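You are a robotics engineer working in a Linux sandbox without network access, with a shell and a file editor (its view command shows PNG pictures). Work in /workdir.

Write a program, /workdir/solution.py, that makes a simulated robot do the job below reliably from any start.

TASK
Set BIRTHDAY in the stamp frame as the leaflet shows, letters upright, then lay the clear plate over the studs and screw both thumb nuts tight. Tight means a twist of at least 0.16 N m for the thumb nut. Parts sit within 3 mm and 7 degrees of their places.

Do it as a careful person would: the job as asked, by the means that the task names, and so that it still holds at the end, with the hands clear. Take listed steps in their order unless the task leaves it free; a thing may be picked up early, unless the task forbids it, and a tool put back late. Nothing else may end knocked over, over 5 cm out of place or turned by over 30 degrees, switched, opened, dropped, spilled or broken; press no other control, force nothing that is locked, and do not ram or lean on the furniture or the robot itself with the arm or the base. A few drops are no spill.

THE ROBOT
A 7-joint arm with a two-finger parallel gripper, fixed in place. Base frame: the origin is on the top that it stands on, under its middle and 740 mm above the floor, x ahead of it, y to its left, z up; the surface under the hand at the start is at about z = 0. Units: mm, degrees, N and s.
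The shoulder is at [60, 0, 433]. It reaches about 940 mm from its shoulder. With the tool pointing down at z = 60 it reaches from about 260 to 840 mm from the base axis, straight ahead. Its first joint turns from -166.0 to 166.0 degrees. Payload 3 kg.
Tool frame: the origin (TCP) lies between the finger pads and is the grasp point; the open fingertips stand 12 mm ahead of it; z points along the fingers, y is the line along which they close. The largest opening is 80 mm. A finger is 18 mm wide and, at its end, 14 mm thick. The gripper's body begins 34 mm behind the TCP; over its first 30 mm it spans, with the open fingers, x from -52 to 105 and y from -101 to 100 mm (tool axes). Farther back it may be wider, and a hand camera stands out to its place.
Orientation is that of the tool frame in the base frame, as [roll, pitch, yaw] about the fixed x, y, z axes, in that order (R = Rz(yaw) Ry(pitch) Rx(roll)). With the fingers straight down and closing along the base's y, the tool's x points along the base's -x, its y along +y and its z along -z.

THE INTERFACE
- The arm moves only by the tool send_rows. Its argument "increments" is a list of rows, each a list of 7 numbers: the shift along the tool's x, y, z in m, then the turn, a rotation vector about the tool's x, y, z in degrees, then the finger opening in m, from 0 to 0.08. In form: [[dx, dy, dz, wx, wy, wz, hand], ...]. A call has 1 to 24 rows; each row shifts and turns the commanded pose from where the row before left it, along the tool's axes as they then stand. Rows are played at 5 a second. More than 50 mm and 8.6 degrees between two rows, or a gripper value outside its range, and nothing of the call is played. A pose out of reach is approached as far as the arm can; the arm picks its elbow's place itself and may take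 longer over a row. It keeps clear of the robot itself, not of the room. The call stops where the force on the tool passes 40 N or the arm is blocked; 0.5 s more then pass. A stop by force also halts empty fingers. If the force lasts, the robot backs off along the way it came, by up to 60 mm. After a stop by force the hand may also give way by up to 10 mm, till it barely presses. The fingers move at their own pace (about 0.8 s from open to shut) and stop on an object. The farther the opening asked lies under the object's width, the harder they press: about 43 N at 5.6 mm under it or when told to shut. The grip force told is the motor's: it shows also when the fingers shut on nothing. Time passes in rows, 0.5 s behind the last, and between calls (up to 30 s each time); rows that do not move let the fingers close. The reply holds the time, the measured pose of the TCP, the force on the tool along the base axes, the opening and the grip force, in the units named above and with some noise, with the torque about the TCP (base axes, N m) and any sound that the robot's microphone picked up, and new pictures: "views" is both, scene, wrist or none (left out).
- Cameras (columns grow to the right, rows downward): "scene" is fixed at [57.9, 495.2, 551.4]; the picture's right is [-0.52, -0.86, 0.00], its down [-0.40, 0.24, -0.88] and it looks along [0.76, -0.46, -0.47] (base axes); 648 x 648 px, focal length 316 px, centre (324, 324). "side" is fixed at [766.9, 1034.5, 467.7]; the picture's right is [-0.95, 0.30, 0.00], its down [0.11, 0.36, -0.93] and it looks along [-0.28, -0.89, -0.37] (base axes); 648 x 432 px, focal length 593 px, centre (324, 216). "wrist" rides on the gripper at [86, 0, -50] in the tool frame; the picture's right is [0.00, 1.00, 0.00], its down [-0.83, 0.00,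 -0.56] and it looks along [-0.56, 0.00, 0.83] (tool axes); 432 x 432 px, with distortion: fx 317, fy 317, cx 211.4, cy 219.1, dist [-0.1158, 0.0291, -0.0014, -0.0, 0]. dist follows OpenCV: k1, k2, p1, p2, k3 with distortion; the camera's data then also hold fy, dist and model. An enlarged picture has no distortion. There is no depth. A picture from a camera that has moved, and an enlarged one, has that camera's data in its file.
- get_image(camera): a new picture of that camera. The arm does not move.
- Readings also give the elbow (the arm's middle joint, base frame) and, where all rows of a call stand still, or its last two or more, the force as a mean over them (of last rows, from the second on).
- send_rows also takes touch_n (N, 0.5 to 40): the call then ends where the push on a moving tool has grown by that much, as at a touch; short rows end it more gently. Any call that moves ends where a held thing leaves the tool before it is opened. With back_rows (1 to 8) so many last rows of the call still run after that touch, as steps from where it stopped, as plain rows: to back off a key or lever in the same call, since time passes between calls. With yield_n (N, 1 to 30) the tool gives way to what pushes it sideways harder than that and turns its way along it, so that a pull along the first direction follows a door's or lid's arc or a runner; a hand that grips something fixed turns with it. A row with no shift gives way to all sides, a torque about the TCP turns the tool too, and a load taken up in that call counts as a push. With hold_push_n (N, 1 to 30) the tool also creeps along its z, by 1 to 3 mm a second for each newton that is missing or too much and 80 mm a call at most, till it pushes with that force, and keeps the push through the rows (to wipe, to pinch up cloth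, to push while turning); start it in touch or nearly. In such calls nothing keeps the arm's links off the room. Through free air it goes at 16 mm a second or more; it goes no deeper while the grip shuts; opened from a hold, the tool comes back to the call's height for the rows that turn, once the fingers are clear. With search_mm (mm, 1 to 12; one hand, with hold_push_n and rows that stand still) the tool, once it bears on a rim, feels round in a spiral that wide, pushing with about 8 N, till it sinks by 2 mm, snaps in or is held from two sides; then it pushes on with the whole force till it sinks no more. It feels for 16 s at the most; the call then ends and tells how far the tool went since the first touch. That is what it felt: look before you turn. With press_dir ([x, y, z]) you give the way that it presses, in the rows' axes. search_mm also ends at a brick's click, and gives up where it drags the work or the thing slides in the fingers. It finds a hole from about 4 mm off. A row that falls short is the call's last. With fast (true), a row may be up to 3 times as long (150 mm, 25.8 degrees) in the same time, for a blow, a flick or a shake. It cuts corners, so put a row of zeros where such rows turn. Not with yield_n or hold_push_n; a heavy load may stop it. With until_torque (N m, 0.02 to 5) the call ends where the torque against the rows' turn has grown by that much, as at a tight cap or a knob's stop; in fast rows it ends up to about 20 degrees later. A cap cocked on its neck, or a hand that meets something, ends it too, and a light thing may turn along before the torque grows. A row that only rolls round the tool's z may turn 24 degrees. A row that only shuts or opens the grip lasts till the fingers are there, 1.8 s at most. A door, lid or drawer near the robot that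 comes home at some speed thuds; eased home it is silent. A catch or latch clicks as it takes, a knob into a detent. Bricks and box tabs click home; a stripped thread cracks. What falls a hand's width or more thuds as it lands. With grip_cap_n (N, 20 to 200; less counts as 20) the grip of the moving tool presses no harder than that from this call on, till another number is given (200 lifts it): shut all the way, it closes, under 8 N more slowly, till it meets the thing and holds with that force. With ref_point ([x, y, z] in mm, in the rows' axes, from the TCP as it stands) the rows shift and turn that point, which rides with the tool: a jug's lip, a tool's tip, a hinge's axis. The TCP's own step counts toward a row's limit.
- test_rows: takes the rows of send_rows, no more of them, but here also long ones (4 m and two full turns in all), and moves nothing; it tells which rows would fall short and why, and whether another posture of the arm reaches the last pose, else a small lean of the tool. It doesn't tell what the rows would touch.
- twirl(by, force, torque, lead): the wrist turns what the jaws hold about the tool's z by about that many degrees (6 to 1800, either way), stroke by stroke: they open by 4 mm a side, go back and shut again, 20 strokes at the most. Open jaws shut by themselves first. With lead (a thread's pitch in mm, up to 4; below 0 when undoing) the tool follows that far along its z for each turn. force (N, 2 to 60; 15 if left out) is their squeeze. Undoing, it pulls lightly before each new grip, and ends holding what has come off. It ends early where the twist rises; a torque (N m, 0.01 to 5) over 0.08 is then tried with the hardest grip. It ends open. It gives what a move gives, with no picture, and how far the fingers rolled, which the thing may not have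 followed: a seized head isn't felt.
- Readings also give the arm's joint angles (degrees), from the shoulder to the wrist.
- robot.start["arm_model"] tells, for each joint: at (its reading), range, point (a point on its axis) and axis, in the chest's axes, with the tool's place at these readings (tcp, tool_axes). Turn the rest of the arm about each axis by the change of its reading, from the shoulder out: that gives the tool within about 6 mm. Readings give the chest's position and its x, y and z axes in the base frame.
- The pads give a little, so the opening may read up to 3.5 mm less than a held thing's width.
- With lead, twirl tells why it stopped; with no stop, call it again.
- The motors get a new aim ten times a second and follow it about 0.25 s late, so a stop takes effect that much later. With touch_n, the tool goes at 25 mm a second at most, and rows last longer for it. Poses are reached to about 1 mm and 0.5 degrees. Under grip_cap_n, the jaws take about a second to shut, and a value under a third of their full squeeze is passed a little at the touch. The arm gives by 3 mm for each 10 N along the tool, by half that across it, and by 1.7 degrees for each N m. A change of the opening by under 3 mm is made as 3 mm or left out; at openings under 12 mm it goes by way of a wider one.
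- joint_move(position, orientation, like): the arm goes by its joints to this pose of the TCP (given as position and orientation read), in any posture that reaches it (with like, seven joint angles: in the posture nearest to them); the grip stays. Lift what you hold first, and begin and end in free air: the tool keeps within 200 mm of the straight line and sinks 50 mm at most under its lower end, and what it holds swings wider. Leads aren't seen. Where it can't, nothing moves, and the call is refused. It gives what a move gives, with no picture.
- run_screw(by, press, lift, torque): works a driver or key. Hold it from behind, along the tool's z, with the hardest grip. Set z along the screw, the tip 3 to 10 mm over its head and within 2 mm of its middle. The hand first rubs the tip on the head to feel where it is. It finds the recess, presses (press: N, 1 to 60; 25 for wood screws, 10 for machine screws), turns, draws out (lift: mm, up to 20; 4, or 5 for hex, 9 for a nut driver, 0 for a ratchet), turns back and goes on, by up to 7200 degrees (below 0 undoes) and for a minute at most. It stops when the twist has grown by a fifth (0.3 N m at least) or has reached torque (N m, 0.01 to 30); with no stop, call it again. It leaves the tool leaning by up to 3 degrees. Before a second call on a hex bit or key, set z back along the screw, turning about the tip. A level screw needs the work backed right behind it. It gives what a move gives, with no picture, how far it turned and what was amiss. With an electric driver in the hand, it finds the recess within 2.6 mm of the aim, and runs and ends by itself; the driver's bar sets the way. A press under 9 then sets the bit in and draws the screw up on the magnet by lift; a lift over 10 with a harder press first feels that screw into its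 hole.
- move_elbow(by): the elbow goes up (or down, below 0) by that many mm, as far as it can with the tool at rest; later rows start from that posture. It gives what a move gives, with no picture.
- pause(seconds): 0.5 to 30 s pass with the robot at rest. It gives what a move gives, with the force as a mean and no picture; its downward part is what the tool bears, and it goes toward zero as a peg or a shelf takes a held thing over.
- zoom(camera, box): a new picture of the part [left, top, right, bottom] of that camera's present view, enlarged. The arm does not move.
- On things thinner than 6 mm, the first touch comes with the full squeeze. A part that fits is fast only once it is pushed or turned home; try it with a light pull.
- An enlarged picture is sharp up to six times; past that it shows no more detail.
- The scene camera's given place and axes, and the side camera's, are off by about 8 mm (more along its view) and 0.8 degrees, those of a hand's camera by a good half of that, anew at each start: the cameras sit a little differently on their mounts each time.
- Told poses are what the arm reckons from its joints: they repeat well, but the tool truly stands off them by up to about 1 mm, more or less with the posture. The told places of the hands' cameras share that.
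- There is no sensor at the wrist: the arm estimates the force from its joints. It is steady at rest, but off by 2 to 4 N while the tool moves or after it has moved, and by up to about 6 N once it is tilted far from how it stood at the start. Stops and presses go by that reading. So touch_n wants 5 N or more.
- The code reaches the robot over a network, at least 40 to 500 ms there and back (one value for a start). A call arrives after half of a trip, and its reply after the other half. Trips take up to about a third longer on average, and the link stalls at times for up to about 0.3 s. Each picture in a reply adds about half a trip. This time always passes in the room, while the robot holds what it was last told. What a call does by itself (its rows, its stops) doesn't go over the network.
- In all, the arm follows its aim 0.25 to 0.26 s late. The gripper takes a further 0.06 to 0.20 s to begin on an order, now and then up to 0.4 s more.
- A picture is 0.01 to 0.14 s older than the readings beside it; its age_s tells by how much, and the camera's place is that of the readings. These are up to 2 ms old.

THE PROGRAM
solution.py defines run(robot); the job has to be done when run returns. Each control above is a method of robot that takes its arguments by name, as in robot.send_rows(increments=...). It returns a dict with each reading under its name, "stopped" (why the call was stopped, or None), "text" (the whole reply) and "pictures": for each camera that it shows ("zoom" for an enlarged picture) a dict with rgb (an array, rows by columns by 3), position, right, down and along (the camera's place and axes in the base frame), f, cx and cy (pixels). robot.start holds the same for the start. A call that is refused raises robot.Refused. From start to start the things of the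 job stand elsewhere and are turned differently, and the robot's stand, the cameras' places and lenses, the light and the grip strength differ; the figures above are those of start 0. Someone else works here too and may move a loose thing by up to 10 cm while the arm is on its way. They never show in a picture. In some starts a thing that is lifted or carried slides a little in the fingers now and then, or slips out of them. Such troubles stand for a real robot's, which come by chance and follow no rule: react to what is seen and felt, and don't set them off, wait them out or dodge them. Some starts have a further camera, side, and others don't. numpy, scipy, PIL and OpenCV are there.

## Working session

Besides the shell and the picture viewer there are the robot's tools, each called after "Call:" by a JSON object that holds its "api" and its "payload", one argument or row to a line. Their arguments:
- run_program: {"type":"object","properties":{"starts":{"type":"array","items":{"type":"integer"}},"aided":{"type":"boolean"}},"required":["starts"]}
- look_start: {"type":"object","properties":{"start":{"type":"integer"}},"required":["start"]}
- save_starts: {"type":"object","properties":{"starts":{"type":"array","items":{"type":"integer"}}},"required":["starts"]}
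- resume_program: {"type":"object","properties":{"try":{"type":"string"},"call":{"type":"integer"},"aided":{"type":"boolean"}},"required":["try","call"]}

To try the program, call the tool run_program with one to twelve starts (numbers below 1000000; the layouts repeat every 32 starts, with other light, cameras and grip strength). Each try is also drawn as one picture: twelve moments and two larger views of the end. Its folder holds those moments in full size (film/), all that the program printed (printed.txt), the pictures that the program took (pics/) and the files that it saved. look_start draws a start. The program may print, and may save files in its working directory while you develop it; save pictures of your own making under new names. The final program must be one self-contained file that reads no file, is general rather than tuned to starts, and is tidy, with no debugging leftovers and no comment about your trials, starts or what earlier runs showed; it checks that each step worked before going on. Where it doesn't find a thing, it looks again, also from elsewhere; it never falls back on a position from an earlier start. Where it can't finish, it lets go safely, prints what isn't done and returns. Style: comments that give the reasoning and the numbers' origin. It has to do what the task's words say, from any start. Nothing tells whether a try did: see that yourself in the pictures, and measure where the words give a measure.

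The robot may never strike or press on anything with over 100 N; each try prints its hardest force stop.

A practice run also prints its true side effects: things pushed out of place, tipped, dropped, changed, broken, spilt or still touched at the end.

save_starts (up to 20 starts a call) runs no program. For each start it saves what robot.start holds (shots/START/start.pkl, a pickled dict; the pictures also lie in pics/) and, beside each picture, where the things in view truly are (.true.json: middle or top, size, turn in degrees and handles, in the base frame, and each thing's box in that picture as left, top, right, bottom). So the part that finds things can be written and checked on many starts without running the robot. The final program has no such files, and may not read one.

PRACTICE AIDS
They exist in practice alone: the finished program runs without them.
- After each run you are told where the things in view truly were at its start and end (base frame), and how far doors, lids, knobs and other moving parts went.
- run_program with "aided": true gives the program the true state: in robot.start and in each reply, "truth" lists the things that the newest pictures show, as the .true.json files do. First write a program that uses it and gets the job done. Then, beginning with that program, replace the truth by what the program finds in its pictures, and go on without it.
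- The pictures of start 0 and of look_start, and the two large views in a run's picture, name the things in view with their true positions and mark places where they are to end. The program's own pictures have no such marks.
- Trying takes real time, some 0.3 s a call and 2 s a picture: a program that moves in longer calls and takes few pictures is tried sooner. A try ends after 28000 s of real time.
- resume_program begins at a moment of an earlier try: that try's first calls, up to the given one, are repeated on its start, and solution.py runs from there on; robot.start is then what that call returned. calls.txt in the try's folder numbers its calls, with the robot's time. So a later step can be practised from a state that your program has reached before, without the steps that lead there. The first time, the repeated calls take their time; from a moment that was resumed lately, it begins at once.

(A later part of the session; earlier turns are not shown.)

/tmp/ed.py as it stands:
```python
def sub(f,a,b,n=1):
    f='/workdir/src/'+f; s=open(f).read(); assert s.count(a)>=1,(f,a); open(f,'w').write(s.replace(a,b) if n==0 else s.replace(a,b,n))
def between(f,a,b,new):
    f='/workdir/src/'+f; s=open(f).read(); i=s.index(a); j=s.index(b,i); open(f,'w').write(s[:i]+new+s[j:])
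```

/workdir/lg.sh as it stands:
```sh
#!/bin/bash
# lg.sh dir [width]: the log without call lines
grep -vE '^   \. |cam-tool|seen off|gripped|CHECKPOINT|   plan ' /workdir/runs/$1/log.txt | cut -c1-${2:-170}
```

Call:
{"api": "run_program", "payload": {
  "starts": [2,7,19,21,23,18,6,29,3,5,9,20],
  "aided": true
}}

```text
start 2: the program ran to its end; ended at 1262 s after 811 calls; force stops 0; side effects: none; picture: runs/034_start2/film.png
truly, at the start (base frame, mm): teal letter peg middle [126.0, 404.0, 17.0], turned -120.0 degrees; red letter peg middle [35.0, 476.0, 17.0], turned 39.0 degrees; pink letter peg middle [5.0, 634.0, 17.0], turned 36.0 degrees; green letter peg middle [76.0, 686.0, 17.0], turned 122.0 degrees; purple letter peg middle [281.0, 701.0, 17.0], turned -38.0 degrees; yellow letter peg middle [257.0, 600.0, 17.0], turned 178.0 degrees; orange letter peg middle [96.0, 338.0, 17.0], turned 120.0 degrees; blue letter peg middle [124.0, 474.0, 10.0], turned 2.0 degrees; clear clamp plate middle [319.0, 506.0, 21.0], turned -90.0 degrees; thumb nut middle [310.0, 211.0, 7.0], turned -46.0 degrees; thumb nut middle [285.0, 508.0, 16.0], turned -79.0 degrees; birthday stamp leaflet middle [481.0, 369.0, 133.0], turned -90.0 degrees; clamp board middle [319.0, 451.0, 9.0], turned -90.0 degrees; stamp frame middle [205.0, 323.0, 34.0], turned -90.0 degrees
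truly, at the end (base frame, mm): teal letter peg middle [205.0, 314.0, 25.0], turned -90.0 degrees; red letter peg middle [205.0, 382.0, 25.0], turned -91.0 degrees; pink letter peg middle [204.0, 263.0, 25.0], turned -90.0 degrees; green letter peg middle [205.0, 331.0, 25.0], turned -90.0 degrees; purple letter peg middle [205.0, 280.0, 25.0], turned -90.0 degrees; yellow letter peg middle [205.0, 348.0, 25.0], turned -90.0 degrees; orange letter peg middle [205.0, 365.0, 25.0], turned -90.0 degrees; blue letter peg middle [205.0, 297.0, 25.0], turned -90.0 degrees; clear clamp plate middle [205.0, 323.0, 44.0], turned -90.0 degrees; thumb nut middle [205.0, 409.0, 54.0], turned -33.0 degrees; thumb nut middle [205.0, 237.0, 54.0], turned -15.0 degrees; stamp frame middle [205.0, 323.0, 34.0], turned -90.0 degrees; clamp board middle [319.0, 451.0, 9.0], turned -90.0 degrees; grey letter peg middle [223.0, 603.0, 23.0], turned -90.0 degrees; letter rack middle [190.0, 603.0, 9.0], turned -90.0 degrees; birthday stamp leaflet middle [481.0, 369.0, 133.0], turned -90.0 degrees
The first nut is tight: the pads slipped on it at about 0.27 N m.
The second nut is tight: the pads slipped on it at about 0.27 N m.
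BIRTHDAY is set, the plate is on and both nuts are tight.

start 7: the program ran to its end; ended at 1158 s after 755 calls; force stops 0; side effects: none; picture: runs/034_start7/film.png
truly, at the start (base frame, mm): teal letter peg middle [646.0, 443.0, 17.0], turned -68.0 degrees; red letter peg middle [573.0, 432.0, 17.0], turned -71.0 degrees; pink letter peg middle [822.0, 153.0, 17.0], turned 156.0 degrees; green letter peg middle [787.0, 315.0, 17.0], turned -86.0 degrees; purple letter peg middle [409.0, 222.0, 17.0], turned 75.0 degrees; yellow letter peg middle [489.0, 255.0, 10.0], turned 97.0 degrees; orange letter peg middle [756.0, 288.0, 17.0], turned -155.0 degrees; blue letter peg middle [524.0, 411.0, 17.0], turned -9.0 degrees; clear clamp plate middle [669.0, 119.0, 21.0], turned -136.0 degrees; thumb nut middle [548.0, 105.0, 7.0], turned -119.0 degrees; thumb nut middle [438.0, -81.0, 7.0], turned -25.0 degrees; grey letter peg middle [654.0, 268.0, 23.0], turned -135.0 degrees; brown letter peg middle [636.0, 343.0, 23.0], turned -135.0 degrees; letter rack middle [631.0, 292.0, 9.0], turned -135.0 degrees; stamp frame middle [444.0, 83.0, 34.0], turned -135.0 degrees; clamp board middle [629.0, 81.0, 9.0], turned -136.0 degrees
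truly, at the end (base frame, mm): teal letter peg middle [438.0, 77.0, 25.0], turned -135.0 degrees; red letter peg middle [486.0, 125.0, 25.0], turned -135.0 degrees; pink letter peg middle [401.0, 41.0, 25.0], turned -135.0 degrees; green letter peg middle [449.0, 89.0, 25.0], turned -135.0 degrees; purple letter peg middle [414.0, 53.0, 25.0], turned -135.0 degrees; yellow letter peg middle [462.0, 101.0, 25.0], turned -135.0 degrees; orange letter peg middle [474.0, 113.0, 25.0], turned -135.0 degrees; blue letter peg middle [425.0, 65.0, 25.0], turned -135.0 degrees; clear clamp plate middle [445.0, 84.0, 44.0], turned -135.0 degrees; thumb nut middle [505.0, 144.0, 54.0], turned 111.0 degrees; thumb nut middle [383.0, 23.0, 54.0], turned -162.0 degrees; stamp frame middle [444.0, 84.0, 34.0], turned -135.0 degrees; clamp board middle [629.0, 81.0, 9.0], turned -136.0 degrees; grey letter peg middle [654.0, 268.0, 23.0], turned -135.0 degrees; letter rack middle [631.0, 292.0, 9.0], turned -135.0 degrees; brown letter peg middle [636.0, 343.0, 23.0], turned -135.0 degrees
The first nut is tight: the pads slipped on it at about 0.26 N m.
The second nut is tight: the pads slipped on it at about 0.25 N m.
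BIRTHDAY is set, the plate is on and both nuts are tight.

start 19: the program ran to its end; ended at 1461 s after 776 calls; force stops 0; side effects: none; picture: runs/034_start19/film.png
truly, at the start (base frame, mm): teal letter peg middle [454.0, -83.0, 17.0], turned 56.0 degrees; red letter peg middle [442.0, -10.0, 17.0], turned -121.0 degrees; pink letter peg middle [415.0, 226.0, 17.0], turned -33.0 degrees; green letter peg middle [458.0, -128.0, 17.0], turned 33.0 degrees; purple letter peg middle [625.0, 80.0, 8.0], turned -2.0 degrees; yellow letter peg middle [643.0, 25.0, 17.0], turned 50.0 degrees; orange letter peg middle [367.0, 209.0, 17.0], turned -103.0 degrees; blue letter peg middle [500.0, -73.0, 17.0], turned 49.0 degrees; clear clamp plate middle [580.0, 242.0, 21.0], turned -2.0 degrees; thumb nut middle [567.0, -87.0, 7.0], turned -173.0 degrees; thumb nut middle [722.0, 175.0, 7.0], turned -31.0 degrees; brown letter peg middle [457.0, 57.0, 23.0], turned 0.0 degrees; letter rack middle [497.0, 90.0, 9.0], turned 0.0 degrees; grey letter peg middle [497.0, 123.0, 23.0], turned 0.0 degrees
truly, at the end (base frame, mm): teal letter peg middle [786.0, 105.0, 25.0], turned 0.0 degrees; red letter peg middle [718.0, 105.0, 25.0], turned 0.0 degrees; pink letter peg middle [837.0, 105.0, 25.0], turned 0.0 degrees; green letter peg middle [769.0, 105.0, 25.0], turned 0.0 degrees; purple letter peg middle [820.0, 105.0, 25.0], turned 0.0 degrees; yellow letter peg middle [752.0, 105.0, 25.0], turned 0.0 degrees; orange letter peg middle [735.0, 105.0, 25.0], turned 0.0 degrees; blue letter peg middle [803.0, 105.0, 25.0], turned 0.0 degrees; clear clamp plate middle [778.0, 106.0, 44.0], turned 180.0 degrees; thumb nut middle [692.0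, 105.0, 54.0], turned 167.0 degrees; thumb nut middle [864.0, 105.0, 54.0], turned 55.0 degrees; stamp frame middle [778.0, 105.0, 34.0], turned 0.0 degrees; green brush head middle [1083.0, 235.0, 34.0], turned 180.0 degrees; brush stand middle [1118.0, 105.0, 20.0], turned 0.0 degrees; clamp board middle [635.0, 240.0, 9.0], turned -2.0 degrees; red brush head middle [1130.0, 235.0, 34.0], turned 180.0 degrees
The first nut is tight: the pads slipped on it at about 0.30 N m.
The second nut is tight: the pads slipped on it at about 0.30 N m.
BIRTHDAY is set, the plate is on and both nuts are tight.

start 21: the program ran to its end; ended at 1078 s after 668 calls; force stops 0; side effects: none; picture: runs/034_start21/film.png
truly, at the start (base frame, mm): teal letter peg middle [682.0, 303.0, 17.0], turned -11.0 degrees; red letter peg middle [560.0, 210.0, 10.0], turned 17.0 degrees; pink letter peg middle [587.0, 565.0, 17.0], turned -166.0 degrees; green letter peg middle [507.0, 506.0, 17.0], turned 176.0 degrees; purple letter peg middle [543.0, 413.0, 17.0], turned 65.0 degrees; yellow letter peg middle [759.0, 435.0, 17.0], turned -57.0 degrees; orange letter peg middle [363.0, 294.0, 17.0], turned -3.0 degrees; blue letter peg middle [470.0, 309.0, 17.0], turned 176.0 degrees; clear clamp plate middle [682.0, 195.0, 21.0], turned -134.0 degrees; thumb nut middle [776.0, 337.0, 7.0], turned 51.0 degrees; thumb nut middle [428.0, -66.0, 7.0], turned 102.0 degrees; green brush head middle [320.0, -154.0, 34.0], turned 45.0 degrees; red brush head middle [286.0, -187.0, 34.0], turned 45.0 degrees; water brush leaflet middle [354.0, -379.0, 133.0], turned -135.0 degrees; blue brush head middle [253.0, -221.0, 34.0], turned 45.0 degrees; brush stand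 middle [203.0, -87.0, 20.0], turned -135.0 degrees
truly, at the end (base frame, mm): teal letter peg middle [438.0, 148.0, 25.0], turned -136.0 degrees; red letter peg middle [486.0, 196.0, 25.0], turned -135.0 degrees; pink letter peg middle [402.0, 112.0, 25.0], turned -135.0 degrees; green letter peg middle [450.0, 160.0, 25.0], turned -136.0 degrees; purple letter peg middle [414.0, 124.0, 25.0], turned -135.0 degrees; yellow letter peg middle [462.0, 172.0, 25.0], turned -135.0 degrees; orange letter peg middle [474.0, 184.0, 25.0], turned -135.0 degrees; blue letter peg middle [426.0, 136.0, 25.0], turned -135.0 degrees; clear clamp plate middle [444.0, 153.0, 44.0], turned -136.0 degrees; thumb nut middle [383.0, 93.0, 54.0], turned 140.0 degrees; thumb nut middle [505.0, 214.0, 54.0], turned 155.0 degrees; stamp frame middle [444.0, 154.0, 34.0], turned -135.0 degrees; clamp board middle [644.0, 156.0, 9.0], turned -134.0 degrees; grey letter peg middle [654.0, 339.0, 23.0], turned -135.0 degrees; letter rack middle [631.0, 362.0, 9.0], turned -135.0 degrees; brown letter peg middle [636.0, 414.0, 23.0], turned -135.0 degrees
The first nut is tight: the pads slipped on it at about 0.29 N m.
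The second nut is tight: the pads slipped on it at about 0.29 N m.
BIRTHDAY is set, the plate is on and both nuts are tight.

start 23: the program ran to its end; ended at 1169 s after 789 calls; force stops 0; side effects: none; picture: runs/034_start23/film.png
truly, at the start (base frame, mm): teal letter peg middle [609.0, -133.0, 17.0], turned 79.0 degrees; red letter peg middle [476.0, -96.0, 17.0], turned -176.0 degrees; pink letter peg middle [837.0, 47.0, 17.0], turned -111.0 degrees; green letter peg middle [826.0, -37.0, 17.0], turned 83.0 degrees; purple letter peg middle [336.0, 207.0, 17.0], turned 57.0 degrees; yellow letter peg middle [436.0, 267.0, 17.0], turned -16.0 degrees; orange letter peg middle [401.0, 258.0, 17.0], turned 171.0 degrees; blue letter peg middle [631.0, 157.0, 17.0], turned -45.0 degrees; clear clamp plate middle [593.0, 230.0, 21.0], turned 0.0 degrees; thumb nut middle [712.0, -19.0, 7.0], turned -87.0 degrees; thumb nut middle [780.0, 275.0, 11.0], turned 120.0 degrees; birthday stamp leaflet middle [709.0, 400.0, 133.0], turned 1.0 degrees; grey letter peg middle [498.0, 123.0, 23.0], turned 0.0 degrees; clamp board middle [648.0, 230.0, 9.0], turned 0.0 degrees; letter rack middle [498.0, 90.0, 9.0], turned 0.0 degrees; brown letter peg middle [458.0, 57.0, 23.0], turned 0.0 degrees
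truly, at the end (base frame, mm): teal letter peg middle [786.0, 105.0, 25.0], turned -1.0 degrees; red letter peg middle [718.0, 105.0, 25.0], turned 0.0 degrees; pink letter peg middle [837.0, 104.0, 25.0], turned 0.0 degrees; green letter peg middle [769.0, 105.0, 25.0], turned 0.0 degrees; purple letter peg middle [820.0, 105.0, 25.0], turned 0.0 degrees; yellow letter peg middle [752.0, 105.0, 25.0], turned 0.0 degrees; orange letter peg middle [735.0, 105.0, 25.0], turned 0.0 degrees; blue letter peg middle [803.0, 105.0, 25.0], turned -1.0 degrees; clear clamp plate middle [777.0, 106.0, 44.0], turned 0.0 degrees; thumb nut middle [691.0, 105.0, 54.0], turned -107.0 degrees; thumb nut middle [863.0, 105.0, 54.0], turned -144.0 degrees; stamp frame middle [777.0, 105.0, 34.0], turned 0.0 degrees; green brush head middle [1083.0, 235.0, 34.0], turned 180.0 degrees; brush stand middle [1118.0, 105.0, 20.0], turned 0.0 degrees; clamp board middle [648.0, 230.0, 9.0], turned 0.0 degrees; red brush head middle [1130.0, 235.0, 34.0], turned 180.0 degrees
The first nut is tight: the pads slipped on it at about 0.28 N m.
The second nut is tight: the pads slipped on it at about 0.28 N m.
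BIRTHDAY is set, the plate is on and both nuts are tight.

start 18: the program ran to its end; ended at 1953 s after 1042 calls; force stops 0; side effects: none; picture: runs/034_start18/film.png
truly, at the start (base frame, mm): teal letter peg middle [596.0, 507.0, 17.0], turned 152.0 degrees; red letter peg middle [624.0, 420.0, 17.0], turned -124.0 degrees; pink letter peg middle [310.0, 433.0, 17.0], turned -82.0 degrees; green letter peg middle [572.0, 286.0, 17.0], turned 8.0 degrees; purple letter peg middle [346.0, 307.0, 17.0], turned -97.0 degrees; yellow letter peg middle [432.0, 695.0, 17.0], turned -57.0 degrees; orange letter peg middle [549.0, 405.0, 17.0], turned -172.0 degrees; blue letter peg middle [502.0, 305.0, 17.0], turned 121.0 degrees; clear clamp plate middle [406.0, 567.0, 21.0], turned 46.0 degrees; thumb nut middle [361.0, 618.0, 7.0], turned 135.0 degrees; thumb nut middle [489.0, 585.0, 10.0], turned 13.0 degrees; brown letter peg middle [425.0, 364.0, 23.0], turned 45.0 degrees; letter rack middle [429.0, 416.0, 9.0], turned 45.0 degrees; grey letter peg middle [406.0, 439.0, 23.0], turned 45.0 degrees
truly, at the end (base frame, mm): teal letter peg middle [624.0, 630.0, 25.0], turned 45.0 degrees; red letter peg middle [575.0, 583.0, 25.0], turned 45.0 degrees; pink letter peg middle [660.0, 666.0, 25.0], turned 45.0 degrees; green letter peg middle [612.0, 618.0, 25.0], turned 45.0 degrees; purple letter peg middle [648.0, 654.0, 25.0], turned 45.0 degrees; yellow letter peg middle [599.0, 606.0, 25.0], turned 45.0 degrees; orange letter peg middle [587.0, 595.0, 25.0], turned 45.0 degrees; blue letter peg middle [635.0, 642.0, 25.0], turned 45.0 degrees; clear clamp plate middle [617.0, 626.0, 44.0], turned -135.0 degrees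; thumb nut middle [678.0, 685.0, 54.0], turned 23.0 degrees; thumb nut middle [556.0, 564.0, 54.0], turned -70.0 degrees; stamp frame middle [617.0, 624.0, 34.0], turned 45.0 degrees; clamp board middle [444.0, 606.0, 9.0], turned 46.0 degrees; grey letter peg middle [406.0, 439.0, 23.0], turned 45.0 degrees; letter rack middle [429.0, 416.0, 9.0], turned 45.0 degrees; brown letter peg middle [425.0, 364.0, 23.0], turned 45.0 degrees
The first nut is tight: the pads slipped on it at about 0.24 N m.
The second nut is tight: the pads slipped on it at about 0.24 N m.
BIRTHDAY is set, the plate is on and both nuts are tight.

start 6: the program ran to its end; ended at 1141 s after 727 calls; force stops 0; side effects: none; picture: runs/034_start6/film.png
truly, at the start (base frame, mm): teal letter peg middle [164.0, 436.0, 17.0], turned -144.0 degrees; red letter peg middle [538.0, 389.0, 17.0], turned 52.0 degrees; pink letter peg middle [399.0, 311.0, 17.0], turned -148.0 degrees; green letter peg middle [205.0, 376.0, 17.0], turned 6.0 degrees; purple letter peg middle [556.0, 487.0, 17.0], turned -87.0 degrees; yellow letter peg middle [234.0, 315.0, 17.0], turned 86.0 degrees; orange letter peg middle [519.0, 436.0, 17.0], turned -60.0 degrees; blue letter peg middle [463.0, 316.0, 17.0], turned -14.0 degrees; clear clamp plate middle [327.0, 582.0, 21.0], turned 45.0 degrees; thumb nut middle [460.0, 631.0, 7.0], turned -167.0 degrees; thumb nut middle [287.0, 612.0, 7.0], turned 110.0 degrees; brown letter peg middle [354.0, 364.0, 23.0], turned 45.0 degrees; letter rack middle [359.0, 415.0, 9.0], turned 45.0 degrees; grey letter peg middle [336.0, 439.0, 23.0], turned 45.0 degrees; stamp frame middle [546.0, 624.0, 34.0], turned 45.0 degrees; clamp board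 middle [366.0, 620.0, 9.0], turned 45.0 degrees
truly, at the end (base frame, mm): teal letter peg middle [552.0, 631.0, 25.0], turned 45.0 degrees; red letter peg middle [504.0, 582.0, 25.0], turned 45.0 degrees; pink letter peg middle [588.0, 667.0, 25.0], turned 45.0 degrees; green letter peg middle [540.0, 619.0, 25.0], turned 45.0 degrees; purple letter peg middle [576.0, 655.0, 25.0], turned 45.0 degrees; yellow letter peg middle [528.0, 607.0, 25.0], turned 45.0 degrees; orange letter peg middle [516.0, 594.0, 25.0], turned 46.0 degrees; blue letter peg middle [564.0, 643.0, 25.0], turned 46.0 degrees; clear clamp plate middle [547.0, 624.0, 44.0], turned 45.0 degrees; thumb nut middle [486.0, 564.0, 54.0], turned 83.0 degrees; thumb nut middle [607.0, 685.0, 54.0], turned -14.0 degrees; stamp frame middle [546.0, 624.0, 34.0], turned 45.0 degrees; clamp board middle [366.0, 620.0, 9.0], turned 45.0 degrees; grey letter peg middle [336.0, 439.0, 23.0], turned 45.0 degrees; letter rack middle [359.0, 415.0, 9.0], turned 45.0 degrees; birthday stamp leaflet middle [230.0, 744.0, 133.0], turned 44.0 degrees
The first nut is tight: the pads slipped on it at about 0.24 N m.
The second nut is tight: the pads slipped on it at about 0.24 N m.
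BIRTHDAY is set, the plate is on and both nuts are tight.

start 29: the program ran to its end; ended at 1261 s after 780 calls; force stops 0; side effects: none; picture: runs/034_start29/film.png
truly, at the start (base frame, mm): teal letter peg middle [210.0, 361.0, 17.0], turned -63.0 degrees; red letter peg middle [194.0, 422.0, 17.0], turned 47.0 degrees; pink letter peg middle [592.0, 204.0, 17.0], turned -168.0 degrees; green letter peg middle [540.0, 196.0, 17.0], turned 52.0 degrees; purple letter peg middle [614.0, 259.0, 17.0], turned 83.0 degrees; yellow letter peg middle [668.0, 481.0, 17.0], turned -82.0 degrees; orange letter peg middle [573.0, 339.0, 17.0], turned 57.0 degrees; blue letter peg middle [293.0, 368.0, 17.0], turned -127.0 degrees; clear clamp plate middle [417.0, 513.0, 21.0], turned 42.0 degrees; thumb nut middle [575.0, 643.0, 16.0], turned 146.0 degrees; thumb nut middle [681.0, 288.0, 7.0], turned -140.0 degrees; grey letter peg middle [406.0, 368.0, 23.0], turned 45.0 degrees; brown letter peg middle [425.0, 293.0, 23.0], turned 45.0 degrees; letter rack middle [430.0, 345.0, 9.0], turned 45.0 degrees; clamp board middle [458.0, 549.0, 9.0], turned 42.0 degrees; birthday stamp leaflet middle [372.0, 730.0, 133.0], turned 39.0 degrees
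truly, at the end (base frame, mm): teal letter peg middle [623.0, 559.0, 25.0], turned 45.0 degrees; red letter peg middle [575.0, 511.0, 25.0], turned 45.0 degrees; pink letter peg middle [659.0, 596.0, 25.0], turned 45.0 degrees; green letter peg middle [611.0, 547.0, 25.0], turned 45.0 degrees; purple letter peg middle [648.0, 583.0, 25.0], turned 45.0 degrees; yellow letter peg middle [599.0, 535.0, 25.0], turned 45.0 degrees; orange letter peg middle [587.0, 523.0, 25.0], turned 45.0 degrees; blue letter peg middle [635.0, 571.0, 25.0], turned 45.0 degrees; clear clamp plate middle [618.0, 553.0, 44.0], turned 45.0 degrees; thumb nut middle [678.0, 614.0, 54.0], turned -58.0 degrees; thumb nut middle [556.0, 492.0, 54.0], turned -136.0 degrees; stamp frame middle [617.0, 553.0, 34.0], turned 45.0 degrees; clamp board middle [458.0, 549.0, 9.0], turned 42.0 degrees; birthday stamp leaflet middle [372.0, 730.0, 133.0], turned 39.0 degrees; grey letter peg middle [406.0, 368.0, 23.0], turned 45.0 degrees; letter rack middle [430.0, 345.0, 9.0], turned 45.0 degrees
The first nut is tight: the pads slipped on it at about 0.25 N m.
The second nut is tight: the pads slipped on it at about 0.27 N m.
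BIRTHDAY is set, the plate is on and both nuts are tight.

start 3: the program ran to its end; ended at 1245 s after 640 calls; force stops 0; side effects: none; picture: runs/034_start3/film.png
truly, at the start (base frame, mm): teal letter peg middle [412.0, 191.0, 17.0], turned -145.0 degrees; red letter peg middle [159.0, 307.0, 17.0], turned 47.0 degrees; pink letter peg middle [193.0, 260.0, 17.0], turned -58.0 degrees; green letter peg middle [475.0, 349.0, 17.0], turned 72.0 degrees; purple letter peg middle [506.0, 176.0, 17.0], turned -107.0 degrees; yellow letter peg middle [226.0, 188.0, 17.0], turned 159.0 degrees; orange letter peg middle [530.0, 292.0, 17.0], turned 137.0 degrees; blue letter peg middle [631.0, 281.0, 17.0], turned 94.0 degrees; clear clamp plate middle [305.0, 423.0, 21.0], turned 45.0 degrees; thumb nut middle [523.0, 366.0, 7.0], turned 25.0 degrees; thumb nut middle [542.0, 639.0, 7.0], turned -67.0 degrees; birthday stamp leaflet middle [250.0, 587.0, 133.0], turned 45.0 degrees; clamp board middle [344.0, 462.0, 9.0], turned 45.0 degrees; grey letter peg middle [335.0, 297.0, 23.0], turned 45.0 degrees; letter rack middle [359.0, 274.0, 9.0], turned 45.0 degrees; brown letter peg middle [354.0, 222.0, 23.0], turned 45.0 degrees
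truly, at the end (base frame, mm): teal letter peg middle [552.0, 489.0, 25.0], turned 44.0 degrees; red letter peg middle [504.0, 441.0, 25.0], turned 45.0 degrees; pink letter peg middle [589.0, 525.0, 25.0], turned 45.0 degrees; green letter peg middle [540.0, 477.0, 25.0], turned 45.0 degrees; purple letter peg middle [576.0, 513.0, 25.0], turned 45.0 degrees; yellow letter peg middle [528.0, 465.0, 25.0], turned 45.0 degrees; orange letter peg middle [516.0, 453.0, 25.0], turned 45.0 degrees; blue letter peg middle [564.0, 501.0, 25.0], turned 45.0 degrees; clear clamp plate middle [547.0, 484.0, 44.0], turned -136.0 degrees; thumb nut middle [485.0, 422.0, 54.0], turned 50.0 degrees; thumb nut middle [607.0, 544.0, 54.0], turned -115.0 degrees; stamp frame middle [546.0, 483.0, 34.0], turned 45.0 degrees; brush stand middle [787.0, 723.0, 20.0], turned 45.0 degrees; clamp board middle [344.0, 462.0, 9.0], turned 45.0 degrees; birthday stamp leaflet middle [249.0, 588.0, 133.0], turned 45.0 degrees; grey letter peg middle [335.0, 297.0, 23.0], turned 45.0 degrees
The first nut is tight: the pads slipped on it at about 0.24 N m.
The second nut is tight: the pads slipped on it at about 0.24 N m.
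BIRTHDAY is set, the plate is on and both nuts are tight.

start 5: the program ran to its end; ended at 1077 s after 661 calls; force stops 0; side effects: none; picture: runs/034_start5/film.png
truly, at the start (base frame, mm): teal letter peg middle [454.0, 376.0, 17.0], turned 161.0 degrees; red letter peg middle [711.0, 326.0, 17.0], turned -43.0 degrees; pink letter peg middle [516.0, 363.0, 17.0], turned -105.0 degrees; green letter peg middle [397.0, 244.0, 17.0], turned 163.0 degrees; purple letter peg middle [449.0, 509.0, 17.0], turned -7.0 degrees; yellow letter peg middle [539.0, 419.0, 17.0], turned 160.0 degrees; orange letter peg middle [435.0, 216.0, 17.0], turned -9.0 degrees; blue letter peg middle [284.0, 146.0, 17.0], turned 13.0 degrees; clear clamp plate middle [632.0, 149.0, 21.0], turned -133.0 degrees; thumb nut middle [377.0, -78.0, 7.0], turned -26.0 degrees; thumb nut middle [398.0, -10.0, 7.0], turned -33.0 degrees
truly, at the end (base frame, mm): teal letter peg middle [366.0, 77.0, 25.0], turned -135.0 degrees; red letter peg middle [414.0, 125.0, 25.0], turned -135.0 degrees; pink letter peg middle [330.0, 41.0, 25.0], turned -135.0 degrees; green letter peg middle [378.0, 89.0, 25.0], turned -135.0 degrees; purple letter peg middle [342.0, 53.0, 25.0], turned -135.0 degrees; yellow letter peg middle [390.0, 101.0, 25.0], turned -135.0 degrees; orange letter peg middle [402.0, 113.0, 25.0], turned -135.0 degrees; blue letter peg middle [354.0, 65.0, 25.0], turned -135.0 degrees; clear clamp plate middle [373.0, 84.0, 44.0], turned -135.0 degrees; thumb nut middle [433.0, 144.0, 54.0], turned -28.0 degrees; thumb nut middle [312.0, 22.0, 54.0], turned -17.0 degrees; stamp frame middle [372.0, 83.0, 34.0], turned -135.0 degrees; clamp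 board middle [594.0, 109.0, 9.0], turned -133.0 degrees; grey letter peg middle [584.0, 268.0, 23.0], turned -135.0 degrees; letter rack middle [560.0, 292.0, 9.0], turned -135.0 degrees; brown letter peg middle [565.0, 343.0, 23.0], turned -135.0 degrees
The first nut is tight: the pads slipped on it at about 0.23 N m.
The second nut is tight: the pads slipped on it at about 0.23 N m.
BIRTHDAY is set, the plate is on and both nuts are tight.

start 9: the program ran to its end; ended at 1437 s after 844 calls; force stops 0; side effects: none; picture: runs/034_start9/film.png
truly, at the start (base frame, mm): teal letter peg middle [135.0, 438.0, 17.0], turned -59.0 degrees; red letter peg middle [58.0, 619.0, 17.0], turned 126.0 degrees; pink letter peg middle [364.0, 728.0, 17.0], turned 103.0 degrees; green letter peg middle [257.0, 425.0, 17.0], turned 127.0 degrees; purple letter peg middle [222.0, 779.0, 17.0], turned -67.0 degrees; yellow letter peg middle [-18.0, 734.0, 17.0], turned 31.0 degrees; orange letter peg middle [264.0, 566.0, 17.0], turned 145.0 degrees; blue letter peg middle [31.0, 734.0, 17.0], turned 162.0 degrees; clear clamp plate middle [330.0, 558.0, 21.0], turned -90.0 degrees; thumb nut middle [51.0, 493.0, 7.0], turned 146.0 degrees; thumb nut middle [278.0, 255.0, 7.0], turned -74.0 degrees; stamp frame middle [205.0, 373.0, 34.0], turned -90.0 degrees
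truly, at the end (base frame, mm): teal letter peg middle [205.0, 364.0, 25.0], turned -90.0 degrees; red letter peg middle [205.0, 432.0, 25.0], turned -90.0 degrees; pink letter peg middle [205.0, 314.0, 25.0], turned -90.0 degrees; green letter peg middle [205.0, 381.0, 25.0], turned -90.0 degrees; purple letter peg middle [205.0, 331.0, 25.0], turned -90.0 degrees; yellow letter peg middle [205.0, 398.0, 25.0], turned -90.0 degrees; orange letter peg middle [205.0, 415.0, 25.0], turned -90.0 degrees; blue letter peg middle [205.0, 348.0, 25.0], turned -90.0 degrees; clear clamp plate middle [205.0, 372.0, 44.0], turned -91.0 degrees; thumb nut middle [205.0, 459.0, 54.0], turned -175.0 degrees; thumb nut middle [204.0, 287.0, 54.0], turned -28.0 degrees; stamp frame middle [205.0, 373.0, 34.0], turned -90.0 degrees; clamp board middle [330.0, 503.0, 9.0], turned -90.0 degrees; grey letter peg middle [223.0, 653.0, 23.0], turned -90.0 degrees; letter rack middle [190.0, 653.0, 9.0], turned -90.0 degrees; brown letter peg middle [157.0, 693.0, 23.0], turned -90.0 degrees
The first nut is tight: the pads slipped on it at about 0.29 N m.
The second nut is tight: the pads slipped on it at about 0.30 N m.
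BIRTHDAY is set, the plate is on and both nuts are tight.

start 20: the program ran to its end; ended at 670 s after 414 calls; force stops 0; side effects: none; picture: runs/034_start20/film.png
truly, at the start (base frame, mm): teal letter peg middle [239.0, 738.0, 17.0], turned -55.0 degrees; red letter peg middle [303.0, 450.0, 17.0], turned -117.0 degrees; pink letter peg middle [135.0, 698.0, 17.0], turned -83.0 degrees; green letter peg middle [68.0, 565.0, 17.0], turned -25.0 degrees; purple letter peg middle [150.0, 657.0, 17.0], turned 175.0 degrees; yellow letter peg middle [325.0, 728.0, 17.0], turned 130.0 degrees; orange letter peg middle [34.0, 460.0, 17.0], turned 129.0 degrees; blue letter peg middle [106.0, 306.0, 17.0], turned -100.0 degrees; clear clamp plate middle [380.0, 508.0, 21.0], turned -90.0 degrees; thumb nut middle [191.0, 352.0, 7.0], turned -119.0 degrees; thumb nut middle [442.0, 533.0, 7.0], turned 175.0 degrees
truly, at the end (base frame, mm): teal letter peg middle [255.0, 315.0, 25.0], turned -90.0 degrees; red letter peg middle [255.0, 383.0, 25.0], turned -90.0 degrees; pink letter peg middle [255.0, 264.0, 25.0], turned -90.0 degrees; green letter peg middle [255.0, 332.0, 25.0], turned -90.0 degrees; purple letter peg middle [255.0, 281.0, 25.0], turned -90.0 degrees; yellow letter peg middle [255.0, 349.0, 25.0], turned -90.0 degrees; orange letter peg middle [255.0, 366.0, 25.0], turned -90.0 degrees; blue letter peg middle [255.0, 298.0, 25.0], turned -90.0 degrees; clear clamp plate middle [255.0, 324.0, 44.0], turned -90.0 degrees; thumb nut middle [255.0, 237.0, 56.0], turned -87.0 degrees; thumb nut middle [442.0, 533.0, 7.0], turned 175.0 degrees; stamp frame middle [255.0, 323.0, 34.0], turned -90.0 degrees; clamp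 board middle [380.0, 453.0, 9.0], turned -90.0 degrees; green brush head middle [385.0, 17.0, 34.0], turned 90.0 degrees; brush stand middle [255.0, -17.0, 20.0], turned -90.0 degrees; red brush head middle [385.0, -30.0, 34.0], turned 90.0 degrees
Not done: tighten both nuts. The reason: the first nut does not turn as it should; the opening is 21.8 mm.
```

```bash
cd /workdir; cp -r src src_bak_034; grep -n "STROKES" runs/034_start20/log.txt | head -2; awk '/STROKES/{c++} c==1' runs/034_start20/log.txt | cut -c1-330 | head -40
```

```text
420:STROKES span 180 lean 0 tool in part [0. 0. 1.] opening 35 cost 0.1 cpu 45
435:STROKES span 180 lean 0 tool in part [0. 0. 1.] opening 35 cost 0.1 cpu 50
STROKES span 180 lean 0 tool in part [0. 0. 1.] opening 35 cost 0.1 cpu 45
   . 313 send_ 14  t450.7 p[255.9, 237.2, 101.9] o[177.6, -0.3, -105.3] F[-1.2, 0.7, -1.6] Mz0.06 g34.6/0.1 q[36, 21, -1, 161, -56, -2, 17]  
   . 314 send_ 13  t453.9 p[255.5, 237.4, 89.7] o[179.7, -0.2, -30.6] F[-1.1, -0.7, -1.4] Mz0.07 g34.6/0.0 q[39, 25, -5, 154, -87, -1, -27]  
   . 315 send_ 4  t455.4 p[255.4, 237.2, 67.4] o[179.7, -0.2, -30.7] F[-1.4, 0.6, -1.4] Mz0.13 g34.6/0.1 q[37, 31, -2, 148, -104, 0, -9]  
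   . 316 send_ 2  t456.5 p[256.6, 237.0, 67.4] o[179.9, 0.2, -30.2] F[-1.6, 0.3, -1.5] Mz0.1 g34.6/0.0 q[36, 31, -2, 147, -105, -1, -9]  
   . 317 send_ 2  t457.5 p[255.6, 237.8, 67.2] o[-179.6, 0.0, -30.2] F[-1.4, 0.1, -1.9] Mz0.02 g34.6/0.0 q[34, 31, 0, 147, -108, 0, -6]  
   . 318 send_ 2  t458.6 p[256.3, 236.9, 67.7] o[179.9, -0.1, -30.6] F[-0.9, -0.2, -1.3] Mz0.05 g34.6/0.0 q[36, 31, -2, 148, -105, -1, -9]  
   . 319 send_ 1 {'grip_cap_n': 30} t459.8 p[256.2, 236.9, 67.7] o[179.9, -0.2, -30.6] F[-0.9, -0.8, -1.2] Mz0.04 g23.1/26.3 q[36, 31, -2, 148, -105, 0, -8]  
   . 320 send_ 24  t465.2 p[255.6, 236.5, 66.6] o[179.9, -0.3, 160.7] F[-3.0, 1.1, -2.4] Mz0.14 g22.8/25.1 q[-62, 98, 57, 157, -123, 86, 118]  ['out of reach, approached as far as the arm can: row 23 (row 23: joint 2, 7 at its end (1 is at the shoulder); short by 1.0 mm and 4.0 degrees)']
TROUBLE the first nut does not turn as it should; the opening is 22.8 mm
   . 321 send_ 1  t466.6 p[256.1, 236.3, 66.7] o[179.9, -0.3, 160.3] F[-1.0, 0.5, -2.3] Mz0.17 g28.8/0.0 q[-62, 98, 57, 157, -123, 86, 118]  
   . 322 send_ 3  t467.9 p[256.3, 236.0, 100.5] o[179.8, -0.3, 160.8] F[1.0, 1.2, -3.5] Mz0.0 g28.8/0.0 q[-63, 98, 62, 160, -118, 89, 118]  
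   . 323 pause 0 {'seconds': 0.5} t469.0 p[256.3, 236.0, 100.3] o[179.8, -0.3, 160.8] F[0.9, 1.2, -3.4] Mz-0.01 g28.8/0.2 q[-63, 98, 62, 160, -118, 89, 118]  
   . 324 zoom
   height [-0.33 -0.9   6.56] free [ 0.1  -1.06  6.12]
```

```bash
cd /workdir; for s in 2 7 19 21 23 18 6 29 3 5 9 20; do echo "=== $s"; ./lg.sh 034_start$s 150 | grep "TROUBLE\|fits\|stage\|fell short" | uniq -c | head -14; done
```

```text
=== 2
      1    fits peg D [(0.71, 99), (0.84, 83), (0.59, 90), (0.6, 84), (0.61, 81), (0.58, 90), (0.51, 98), (0.65, 80)]
      1 MOVE peg D stage cost 0.4 width 16 tool in part [ 0.    7.88 -4.61] lean 2 0 start 0.1 end 0.0 place 0.0 cpu 21
      1    fits peg D [(0.82, 81), (0.64, 99), (0.59, 77), (0.53, 90), (0.49, 90), (0.59, 78), (0.5, 98), (0.68, 82)]
      1 MOVE peg D stage cost 2.3 width 16 tool in part [0.   4.   0.93] lean 50 29 start 1.3 end 0.7 place 0.0 cpu 26
      1 TROUBLE the arm was stopped: a pose was out of reach
      1 MOVE peg D stage cost 0.3 width 16 tool in part [ 0.    7.88 -4.61] lean 0 0 start 0.0 end 0.0 place 0.0 cpu 29
      1    fits peg D [(0.68, 103), (0.87, 80), (0.48, 90), (0.58, 79), (0.45, 92), (0.47, 90), (0.87, 80), (0.69, 103)]
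      1 MOVE peg D stage cost 2.3 width 16 tool in part [0.   4.   0.93] lean 50 29 start 1.3 end 0.7 place 0.0 cpu 34
      1 TROUBLE the first nut is not where it was
=== 7
      1    fits peg R [(0.57, 98), (0.87, 82), (0.44, 79), (0.43, 90), (0.41, 90), (0.42, 80), (0.65, 79), (0.4, 96)]
      1    fits first nut [(0.65, 98), (0.66, 98), (0.6, 80), (0.4, 150), (0.63, 98), (0.47, 29), (0.41, 155), (0.49, 34)]
      1 MOVE peg Y stage cost 1.5 width 22 tool in part [4.   0.   0.93] lean 29 29 start 0.7 end 0.7 place 0.0 cpu 20
      1 MOVE peg R stage cost 0.4 width 16 tool in part [ 0.    7.88 -4.61] lean 1 0 start 0.0 end 0.0 place 0.0 cpu 35
      1    fits peg R [(0.78, 81), (0.56, 101), (0.37, 98), (0.37, 90), (0.37, 90), (0.37, 98), (0.57, 101), (0.77, 81)]
      1    fits first nut [(0.46, 69), (0.56, 105), (0.45, 58), (0.5, 63), (0.53, 78), (0.45, 69), (0.56, 99), (0.53, 96)]
      1 MOVE peg R stage cost 2.3 width 16 tool in part [0.   4.   0.93] lean 50 29 start 1.3 end 0.7 place 0.0 cpu 40
=== 19
      1    fits peg A [(0.69, 80), (0.71, 95), (0.65, 96), (0.7, 95), (0.65, 85), (0.88, 83), (0.81, 96)]
      1 TROUBLE the peg I has slid too far in the fingers
      1 MOVE peg A stage cost 1.2 width 16 tool in part [ -7.88   0.   -22.61] lean 3 4 start 0.1 end 0.1 place 0.0 cpu 30
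      1    fits peg A [(0.9, 84), (0.74, 97), (0.9, 84), (0.74, 97), (0.74, 97), (0.9, 84)]
      1 MOVE peg A stage cost 2.5 width 22 tool in part [-6.64  0.   -0.88] lean 49 35 start 1.5 end 0.9 place 0.0 cpu 33
=== 21
      1    fits peg B [(0.83, 82), (0.6, 99), (0.61, 99), (0.83, 82), (0.39, 97), (0.42, 98)]
      1 MOVE peg B stage cost 6.2 width 16 tool in part [-13.79   0.   -26.43] lean 24 16 start 2.8 end 0.4 place 0.0 cpu 37
      1    fits peg B [(0.84, 87), (0.61, 95), (0.84, 87), (0.61, 95)]
      1 MOVE peg B stage cost 2.8 width 22 tool in part [-6.64  0.   -0.88] lean 51 35 start 1.8 end 0.9 place 0.0 cpu 43
=== 23
      1    fits second nut [(0.95, 54), (0.96, 54), (0.96, 54), (0.73, 20), (0.69, 146), (0.75, 17), (0.69, 146), (0.75, 17)]
      1    fits peg R [(0.64, 113), (0.63, 80)]
      1 MOVE peg Y stage cost 0.9 width 22 tool in part [ 1.39 -0.    1.88] lean 10 10 start 0.7 end 0.3 place 0.0 cpu 29
      1 TROUBLE the first nut is not where it was
      1 MOVE second nut stage cost 1.8 width 23 tool in part [-8.16  0.   -1.2 ] lean 16 25 start 0.7 end 0.6 place 0.0 cpu 45
      1    fits second nut [(0.93, 91), (0.69, 156), (0.93, 91), (0.7, 156), (0.93, 91), (0.69, 142), (0.76, 33), (0.93, 91)]
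      1    fits peg R [(0.5, 91), (0.49, 87), (0.55, 93), (0.59, 82), (0.51, 88), (0.52, 91), (0.54, 83), (0.57, 92)]
      1 MOVE second nut stage cost 2.9 width 23 tool in part [-6.36  0.    1.36] lean 46 29 start 1.2 end 1.2 place 0.5 cpu 50
=== 18
      1    fits second nut [(0.96, 44), (0.94, 44), (0.97, 44), (0.75, 144), (0.96, 44), (0.7, 20), (0.7, 19), (0.75, 144)]
      1    fits peg R []
      1 MOVE peg R stage cost 1.3 width 22 tool in part [ 2.74 -0.    1.52] lean 19 19 start 0.8 end 0.5 place 0.0 cpu 25
      1 MOVE peg H stage cost 0.0 width 22 tool in part [0. 0. 2.] lean 0 0 start 0.0 end 0.0 place 0.0 cpu 34
      1 MOVE frame stage cost 2.6 width 44 tool in part [-24.1    0.     9.05] lean 19 19 start 1.0 end 0.5 place 0.0 cpu 38
      1 TROUBLE the peg D is not seated
      1 TROUBLE the first nut is tight, but not down on the plate
      1 MOVE frame stage cost 2.8 width 44 tool in part [33.11  0.    8.62] lean 14 14 start 0.9 end 0.4 place 0.0 cpu 57
      1 MOVE second nut stage cost 2.2 width 23 tool in part [4.5  0.   2.79] lean 13 29 start 0.9 end 0.8 place 0.0 cpu 67
      1 TROUBLE the second nut is tight, but not down on the plate
=== 6
      1 MOVE frame stage cost 1.2 width 44 tool in part [-2.08  0.    8.08] lean 10 10 start 0.7 end 0.3 place 0.0 cpu 43
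      1 MOVE frame stage cost 1.2 width 44 tool in part [2.08 0.   8.08] lean 10 10 start 0.7 end 0.3 place 0.0 cpu 53
=== 29
      1 TROUBLE the first nut is tight, but not down on the plate
      1 MOVE frame stage cost 1.2 width 44 tool in part [-2.08  0.    8.08] lean 10 10 start 0.7 end 0.3 place 0.0 cpu 44
      1 MOVE frame stage cost 1.2 width 44 tool in part [2.08 0.   8.08] lean 10 10 start 0.7 end 0.3 place 0.0 cpu 55
=== 3
      1 MOVE peg Y stage cost 0.4 width 16 tool in part [0. 0. 2.] lean 0 0 start 0.1 end 0.0 place 0.0 cpu 30
      1 TROUBLE the first nut is not where it was
=== 5
=== 9
      1 MOVE peg Y stage cost 0.8 width 22 tool in part [-1.39  0.    1.88] lean 10 10 start 0.6 end 0.3 place 0.0 cpu 18
      1 TROUBLE the arm was stopped: stopped in row 7: the held thing left the tool; the commanded pose is now the measured one
      1 TROUBLE the arm was stopped: stopped in row 6: the held thing left the tool; the commanded pose is now the measured one
      1    fits peg H [(0.88, 81), (0.6, 100), (0.4, 93), (0.52, 79), (0.88, 81), (0.57, 103), (0.48, 99), (0.52, 87)]
      1 MOVE peg H stage cost 2.3 width 16 tool in part [0.   4.59 0.55] lean 46 35 start 1.2 end 0.9 place 0.0 cpu 31
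      1 TROUBLE the arm was stopped: stopped in row 9: the held thing left the tool; the commanded pose is now the measured one
      1 TROUBLE the arm was stopped: stopped in row 7: the held thing left the tool; the commanded pose is now the measured one
=== 20
      1 TROUBLE the first nut does not turn as it should; the opening is 22.8 mm
      1 TROUBLE the first nut does not turn as it should; the opening is 23.2 mm
      6 TROUBLE the first nut does not turn as it should; the opening is 21.8 mm
```

```bash
cd /workdir; q() { sed -E 's/.* ([0-9]+) (send_|move_|joint|pause) ([0-9]+).* p(\[[^]]*\]) o(\[[^]]*\]).* q(\[[^]]*\]).*/\1 \2 \3 \4 \5 \6/'; }; sed -n 385,420p runs/034_start20/log.txt | grep "send_\|move_\|joint" | q | tail -22; for s in 2 9; do echo == $s; awk '/STROKES/{c++} c==1' runs/034_start$s/log.txt | grep "STROKES\|send_ [12][0-9]" | q | head -9;  awk '/STROKES/{c++} c==1' runs/034_start$s/log.txt | grep "STROKES\|send_ [12][0-9]" | q | sed -n 22,26p; done
```

```text
286 send_ 16 [191.7, 351.6, 71.0] [-179.9, -5.2, 179.9] [55, 30, 9, 152, -7, 0, 70]
289 send_ 5 [191.8, 351.0, 37.7] [-179.9, -5.2, 180.0] [57, 36, 6, 149, -7, -4, 70]
290 send_ 2 [192.4, 352.3, 37.1] [-179.9, -5.2, 180.0] [57, 37, 6, 149, -7, -3, 70]
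291 send_ 7 [192.0, 352.2, 14.9] [-179.9, -5.2, 180.0] [58, 41, 5, 147, -6, -6, 70]
292 send_ 1 [192.0, 352.2, 14.8] [-179.9, -5.2, 180.0] [58, 41, 5, 147, -6, -6, 70]
293 send_ 1 [192.1, 352.5, 30.4] [-180.0, -5.1, 180.0] [58, 38, 6, 148, -6, -4, 70]
294 send_ 16 [255.1, 236.0, 87.7] [179.6, -5.4, -105.4] [42, 23, -2, 159, -50, 2, 15]
298 send_ 3 [250.1, 237.9, 73.7] [179.6, -5.4, -105.4] [48, 27, -7, 158, -52, -1, 19]
299 send_ 2 [251.2, 239.0, 73.0] [179.9, -5.0, -104.9] [50, 27, -9, 158, -53, -2, 19]
300 send_ 2 [251.2, 238.9, 72.9] [-179.7, -5.3, -105.5] [51, 27, -9, 158, -52, -1, 20]
301 send_ 7 [250.8, 238.6, 70.4] [-179.7, -5.3, -105.5] [51, 28, -10, 157, -52, -2, 20]
302 send_ 1 [250.9, 238.6, 72.7] [-179.7, -5.3, -105.5] [51, 27, -9, 158, -52, -1, 20]
303 send_ 2 [255.3, 237.3, 72.5] [179.9, -5.0, -105.4] [49, 27, -9, 157, -52, -2, 19]
304 send_ 2 [256.0, 237.7, 72.2] [179.9, -5.0, -105.4] [49, 27, -8, 157, -52, -1, 19]
305 send_ 2 [255.2, 237.3, 72.1] [-180.0, -5.7, -105.5] [48, 27, -7, 157, -52, 0, 18]
306 send_ 2 [255.9, 237.7, 71.9] [179.9, -5.0, -104.9] [49, 27, -9, 157, -53, -1, 19]
307 send_ 5 [256.1, 237.4, 68.0] [180.0, -5.0, -104.9] [50, 28, -10, 157, -53, -2, 19]
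308 send_ 12 [256.2, 237.1, 67.6] [-179.8, -5.1, 164.7] [38, 29, 5, 162, -10, -9, 69]
309 send_ 1 [256.1, 237.1, 67.6] [-179.8, -5.1, 164.6] [38, 29, 5, 162, -10, -8, 69]
310 send_ 4 [255.7, 236.9, 116.8] [-179.8, -5.1, 164.6] [28, 16, 14, 167, -11, 0, 69]
== 2
STROKES span 90 lean 19 tool in part [3.08 0.   3.46] opening 35 cost 1.0 cpu 62
438 send_ 16 [204.9, 239.5, 92.2] [179.8, -19.6, -90.3] [79, 20, -15, 161, -9, 16, -16]
444 send_ 12 [207.8, 236.6, 69.4] [-180.0, -20.1, 179.6] [40, 26, 17, 158, 52, 11, 4]
448 send_ 13 [204.7, 239.6, 69.9] [179.8, -19.7, -90.0] [76, 26, -13, 159, -11, 13, -14]
451 send_ 12 [208.1, 236.7, 69.8] [179.8, -19.9, 179.7] [38, 27, 18, 158, 50, 10, 5]
455 send_ 13 [205.0, 239.4, 69.5] [179.8, -19.7, -90.2] [77, 26, -13, 159, -9, 13, -15]
459 send_ 12 [207.5, 236.8, 69.1] [179.5, -20.2, 179.6] [38, 27, 18, 158, 51, 10, 4]
463 send_ 13 [204.7, 239.5, 69.6] [179.7, -19.6, -90.2] [76, 26, -12, 159, -11, 13, -14]
469 send_ 12 [207.6, 236.8, 68.9] [179.5, -20.1, 179.9] [36, 27, 19, 158, 49, 10, 5]
521 send_ 13 [205.0, 239.7, 67.3] [179.8, -19.9, -90.1] [75, 26, -12, 158, -14, 13, -12]
527 send_ 12 [208.2, 236.9, 67.0] [179.9, -19.8, 179.7] [34, 28, 21, 159, 46, 8, 8]
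531 send_ 13 [205.0, 239.3, 67.4] [179.6, -19.8, -90.0] [75, 26, -12, 159, -12, 13, -13]
535 send_ 12 [208.2, 236.2, 66.6] [-179.9, -20.2, 179.7] [35, 28, 20, 158, 46, 9, 8]
539 send_ 13 [205.0, 239.7, 66.9] [179.7, -19.6, -89.9] [74, 26, -12, 159, -14, 12, -12]
== 9
STROKES span 90 lean 0 tool in part [0. 0. 1.] opening 35 cost 0.5 cpu 60
423 send_ 15 [205.4, 287.3, 89.3] [-179.8, -0.2, -104.8] [64, 24, -3, 163, -8, -7, -5]
427 send_ 12 [205.4, 287.5, 67.6] [-180.0, -0.1, 165.3] [58, 30, 12, 159, 32, -11, 51]
431 send_ 13 [205.2, 287.4, 66.8] [-179.7, -0.3, -104.3] [65, 29, -3, 161, -7, -10, -6]
434 send_ 12 [205.2, 286.7, 66.8] [-179.8, -0.1, 165.0] [57, 30, 12, 159, 33, -11, 50]
438 send_ 13 [205.7, 287.2, 67.3] [-179.7, -0.1, -104.8] [65, 29, -3, 161, -5, -11, -7]
444 send_ 12 [205.2, 287.3, 66.8] [-179.8, 0.0, 165.2] [58, 30, 12, 159, 34, -11, 49]
448 send_ 13 [205.2, 287.2, 66.6] [-179.8, 0.0, -104.4] [64, 29, -2, 161, -5, -11, -8]
451 send_ 12 [204.9, 286.5, 66.4] [180.0, -0.1, 165.1] [57, 30, 13, 159, 35, -11, 48]
504 send_ 13 [205.5, 287.0, 65.6] [-179.6, -0.3, -104.8] [64, 30, -1, 161, 0, -11, -11]
510 send_ 12 [205.3, 287.3, 64.0] [-179.9, 0.1, 165.1] [57, 31, 14, 158, 39, -11, 45]
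514 send_ 13 [205.4, 287.4, 64.9] [-179.7, -0.2, -104.6] [64, 30, 0, 161, 0, -11, -11]
517 send_ 12 [205.4, 287.0, 64.6] [-179.9, -0.1, 165.2] [56, 31, 14, 158, 39, -11, 45]
521 send_ 13 [205.3, 287.0, 64.5] [-179.8, -0.2, -104.7] [63, 30, 0, 161, 0, -11, -11]
```

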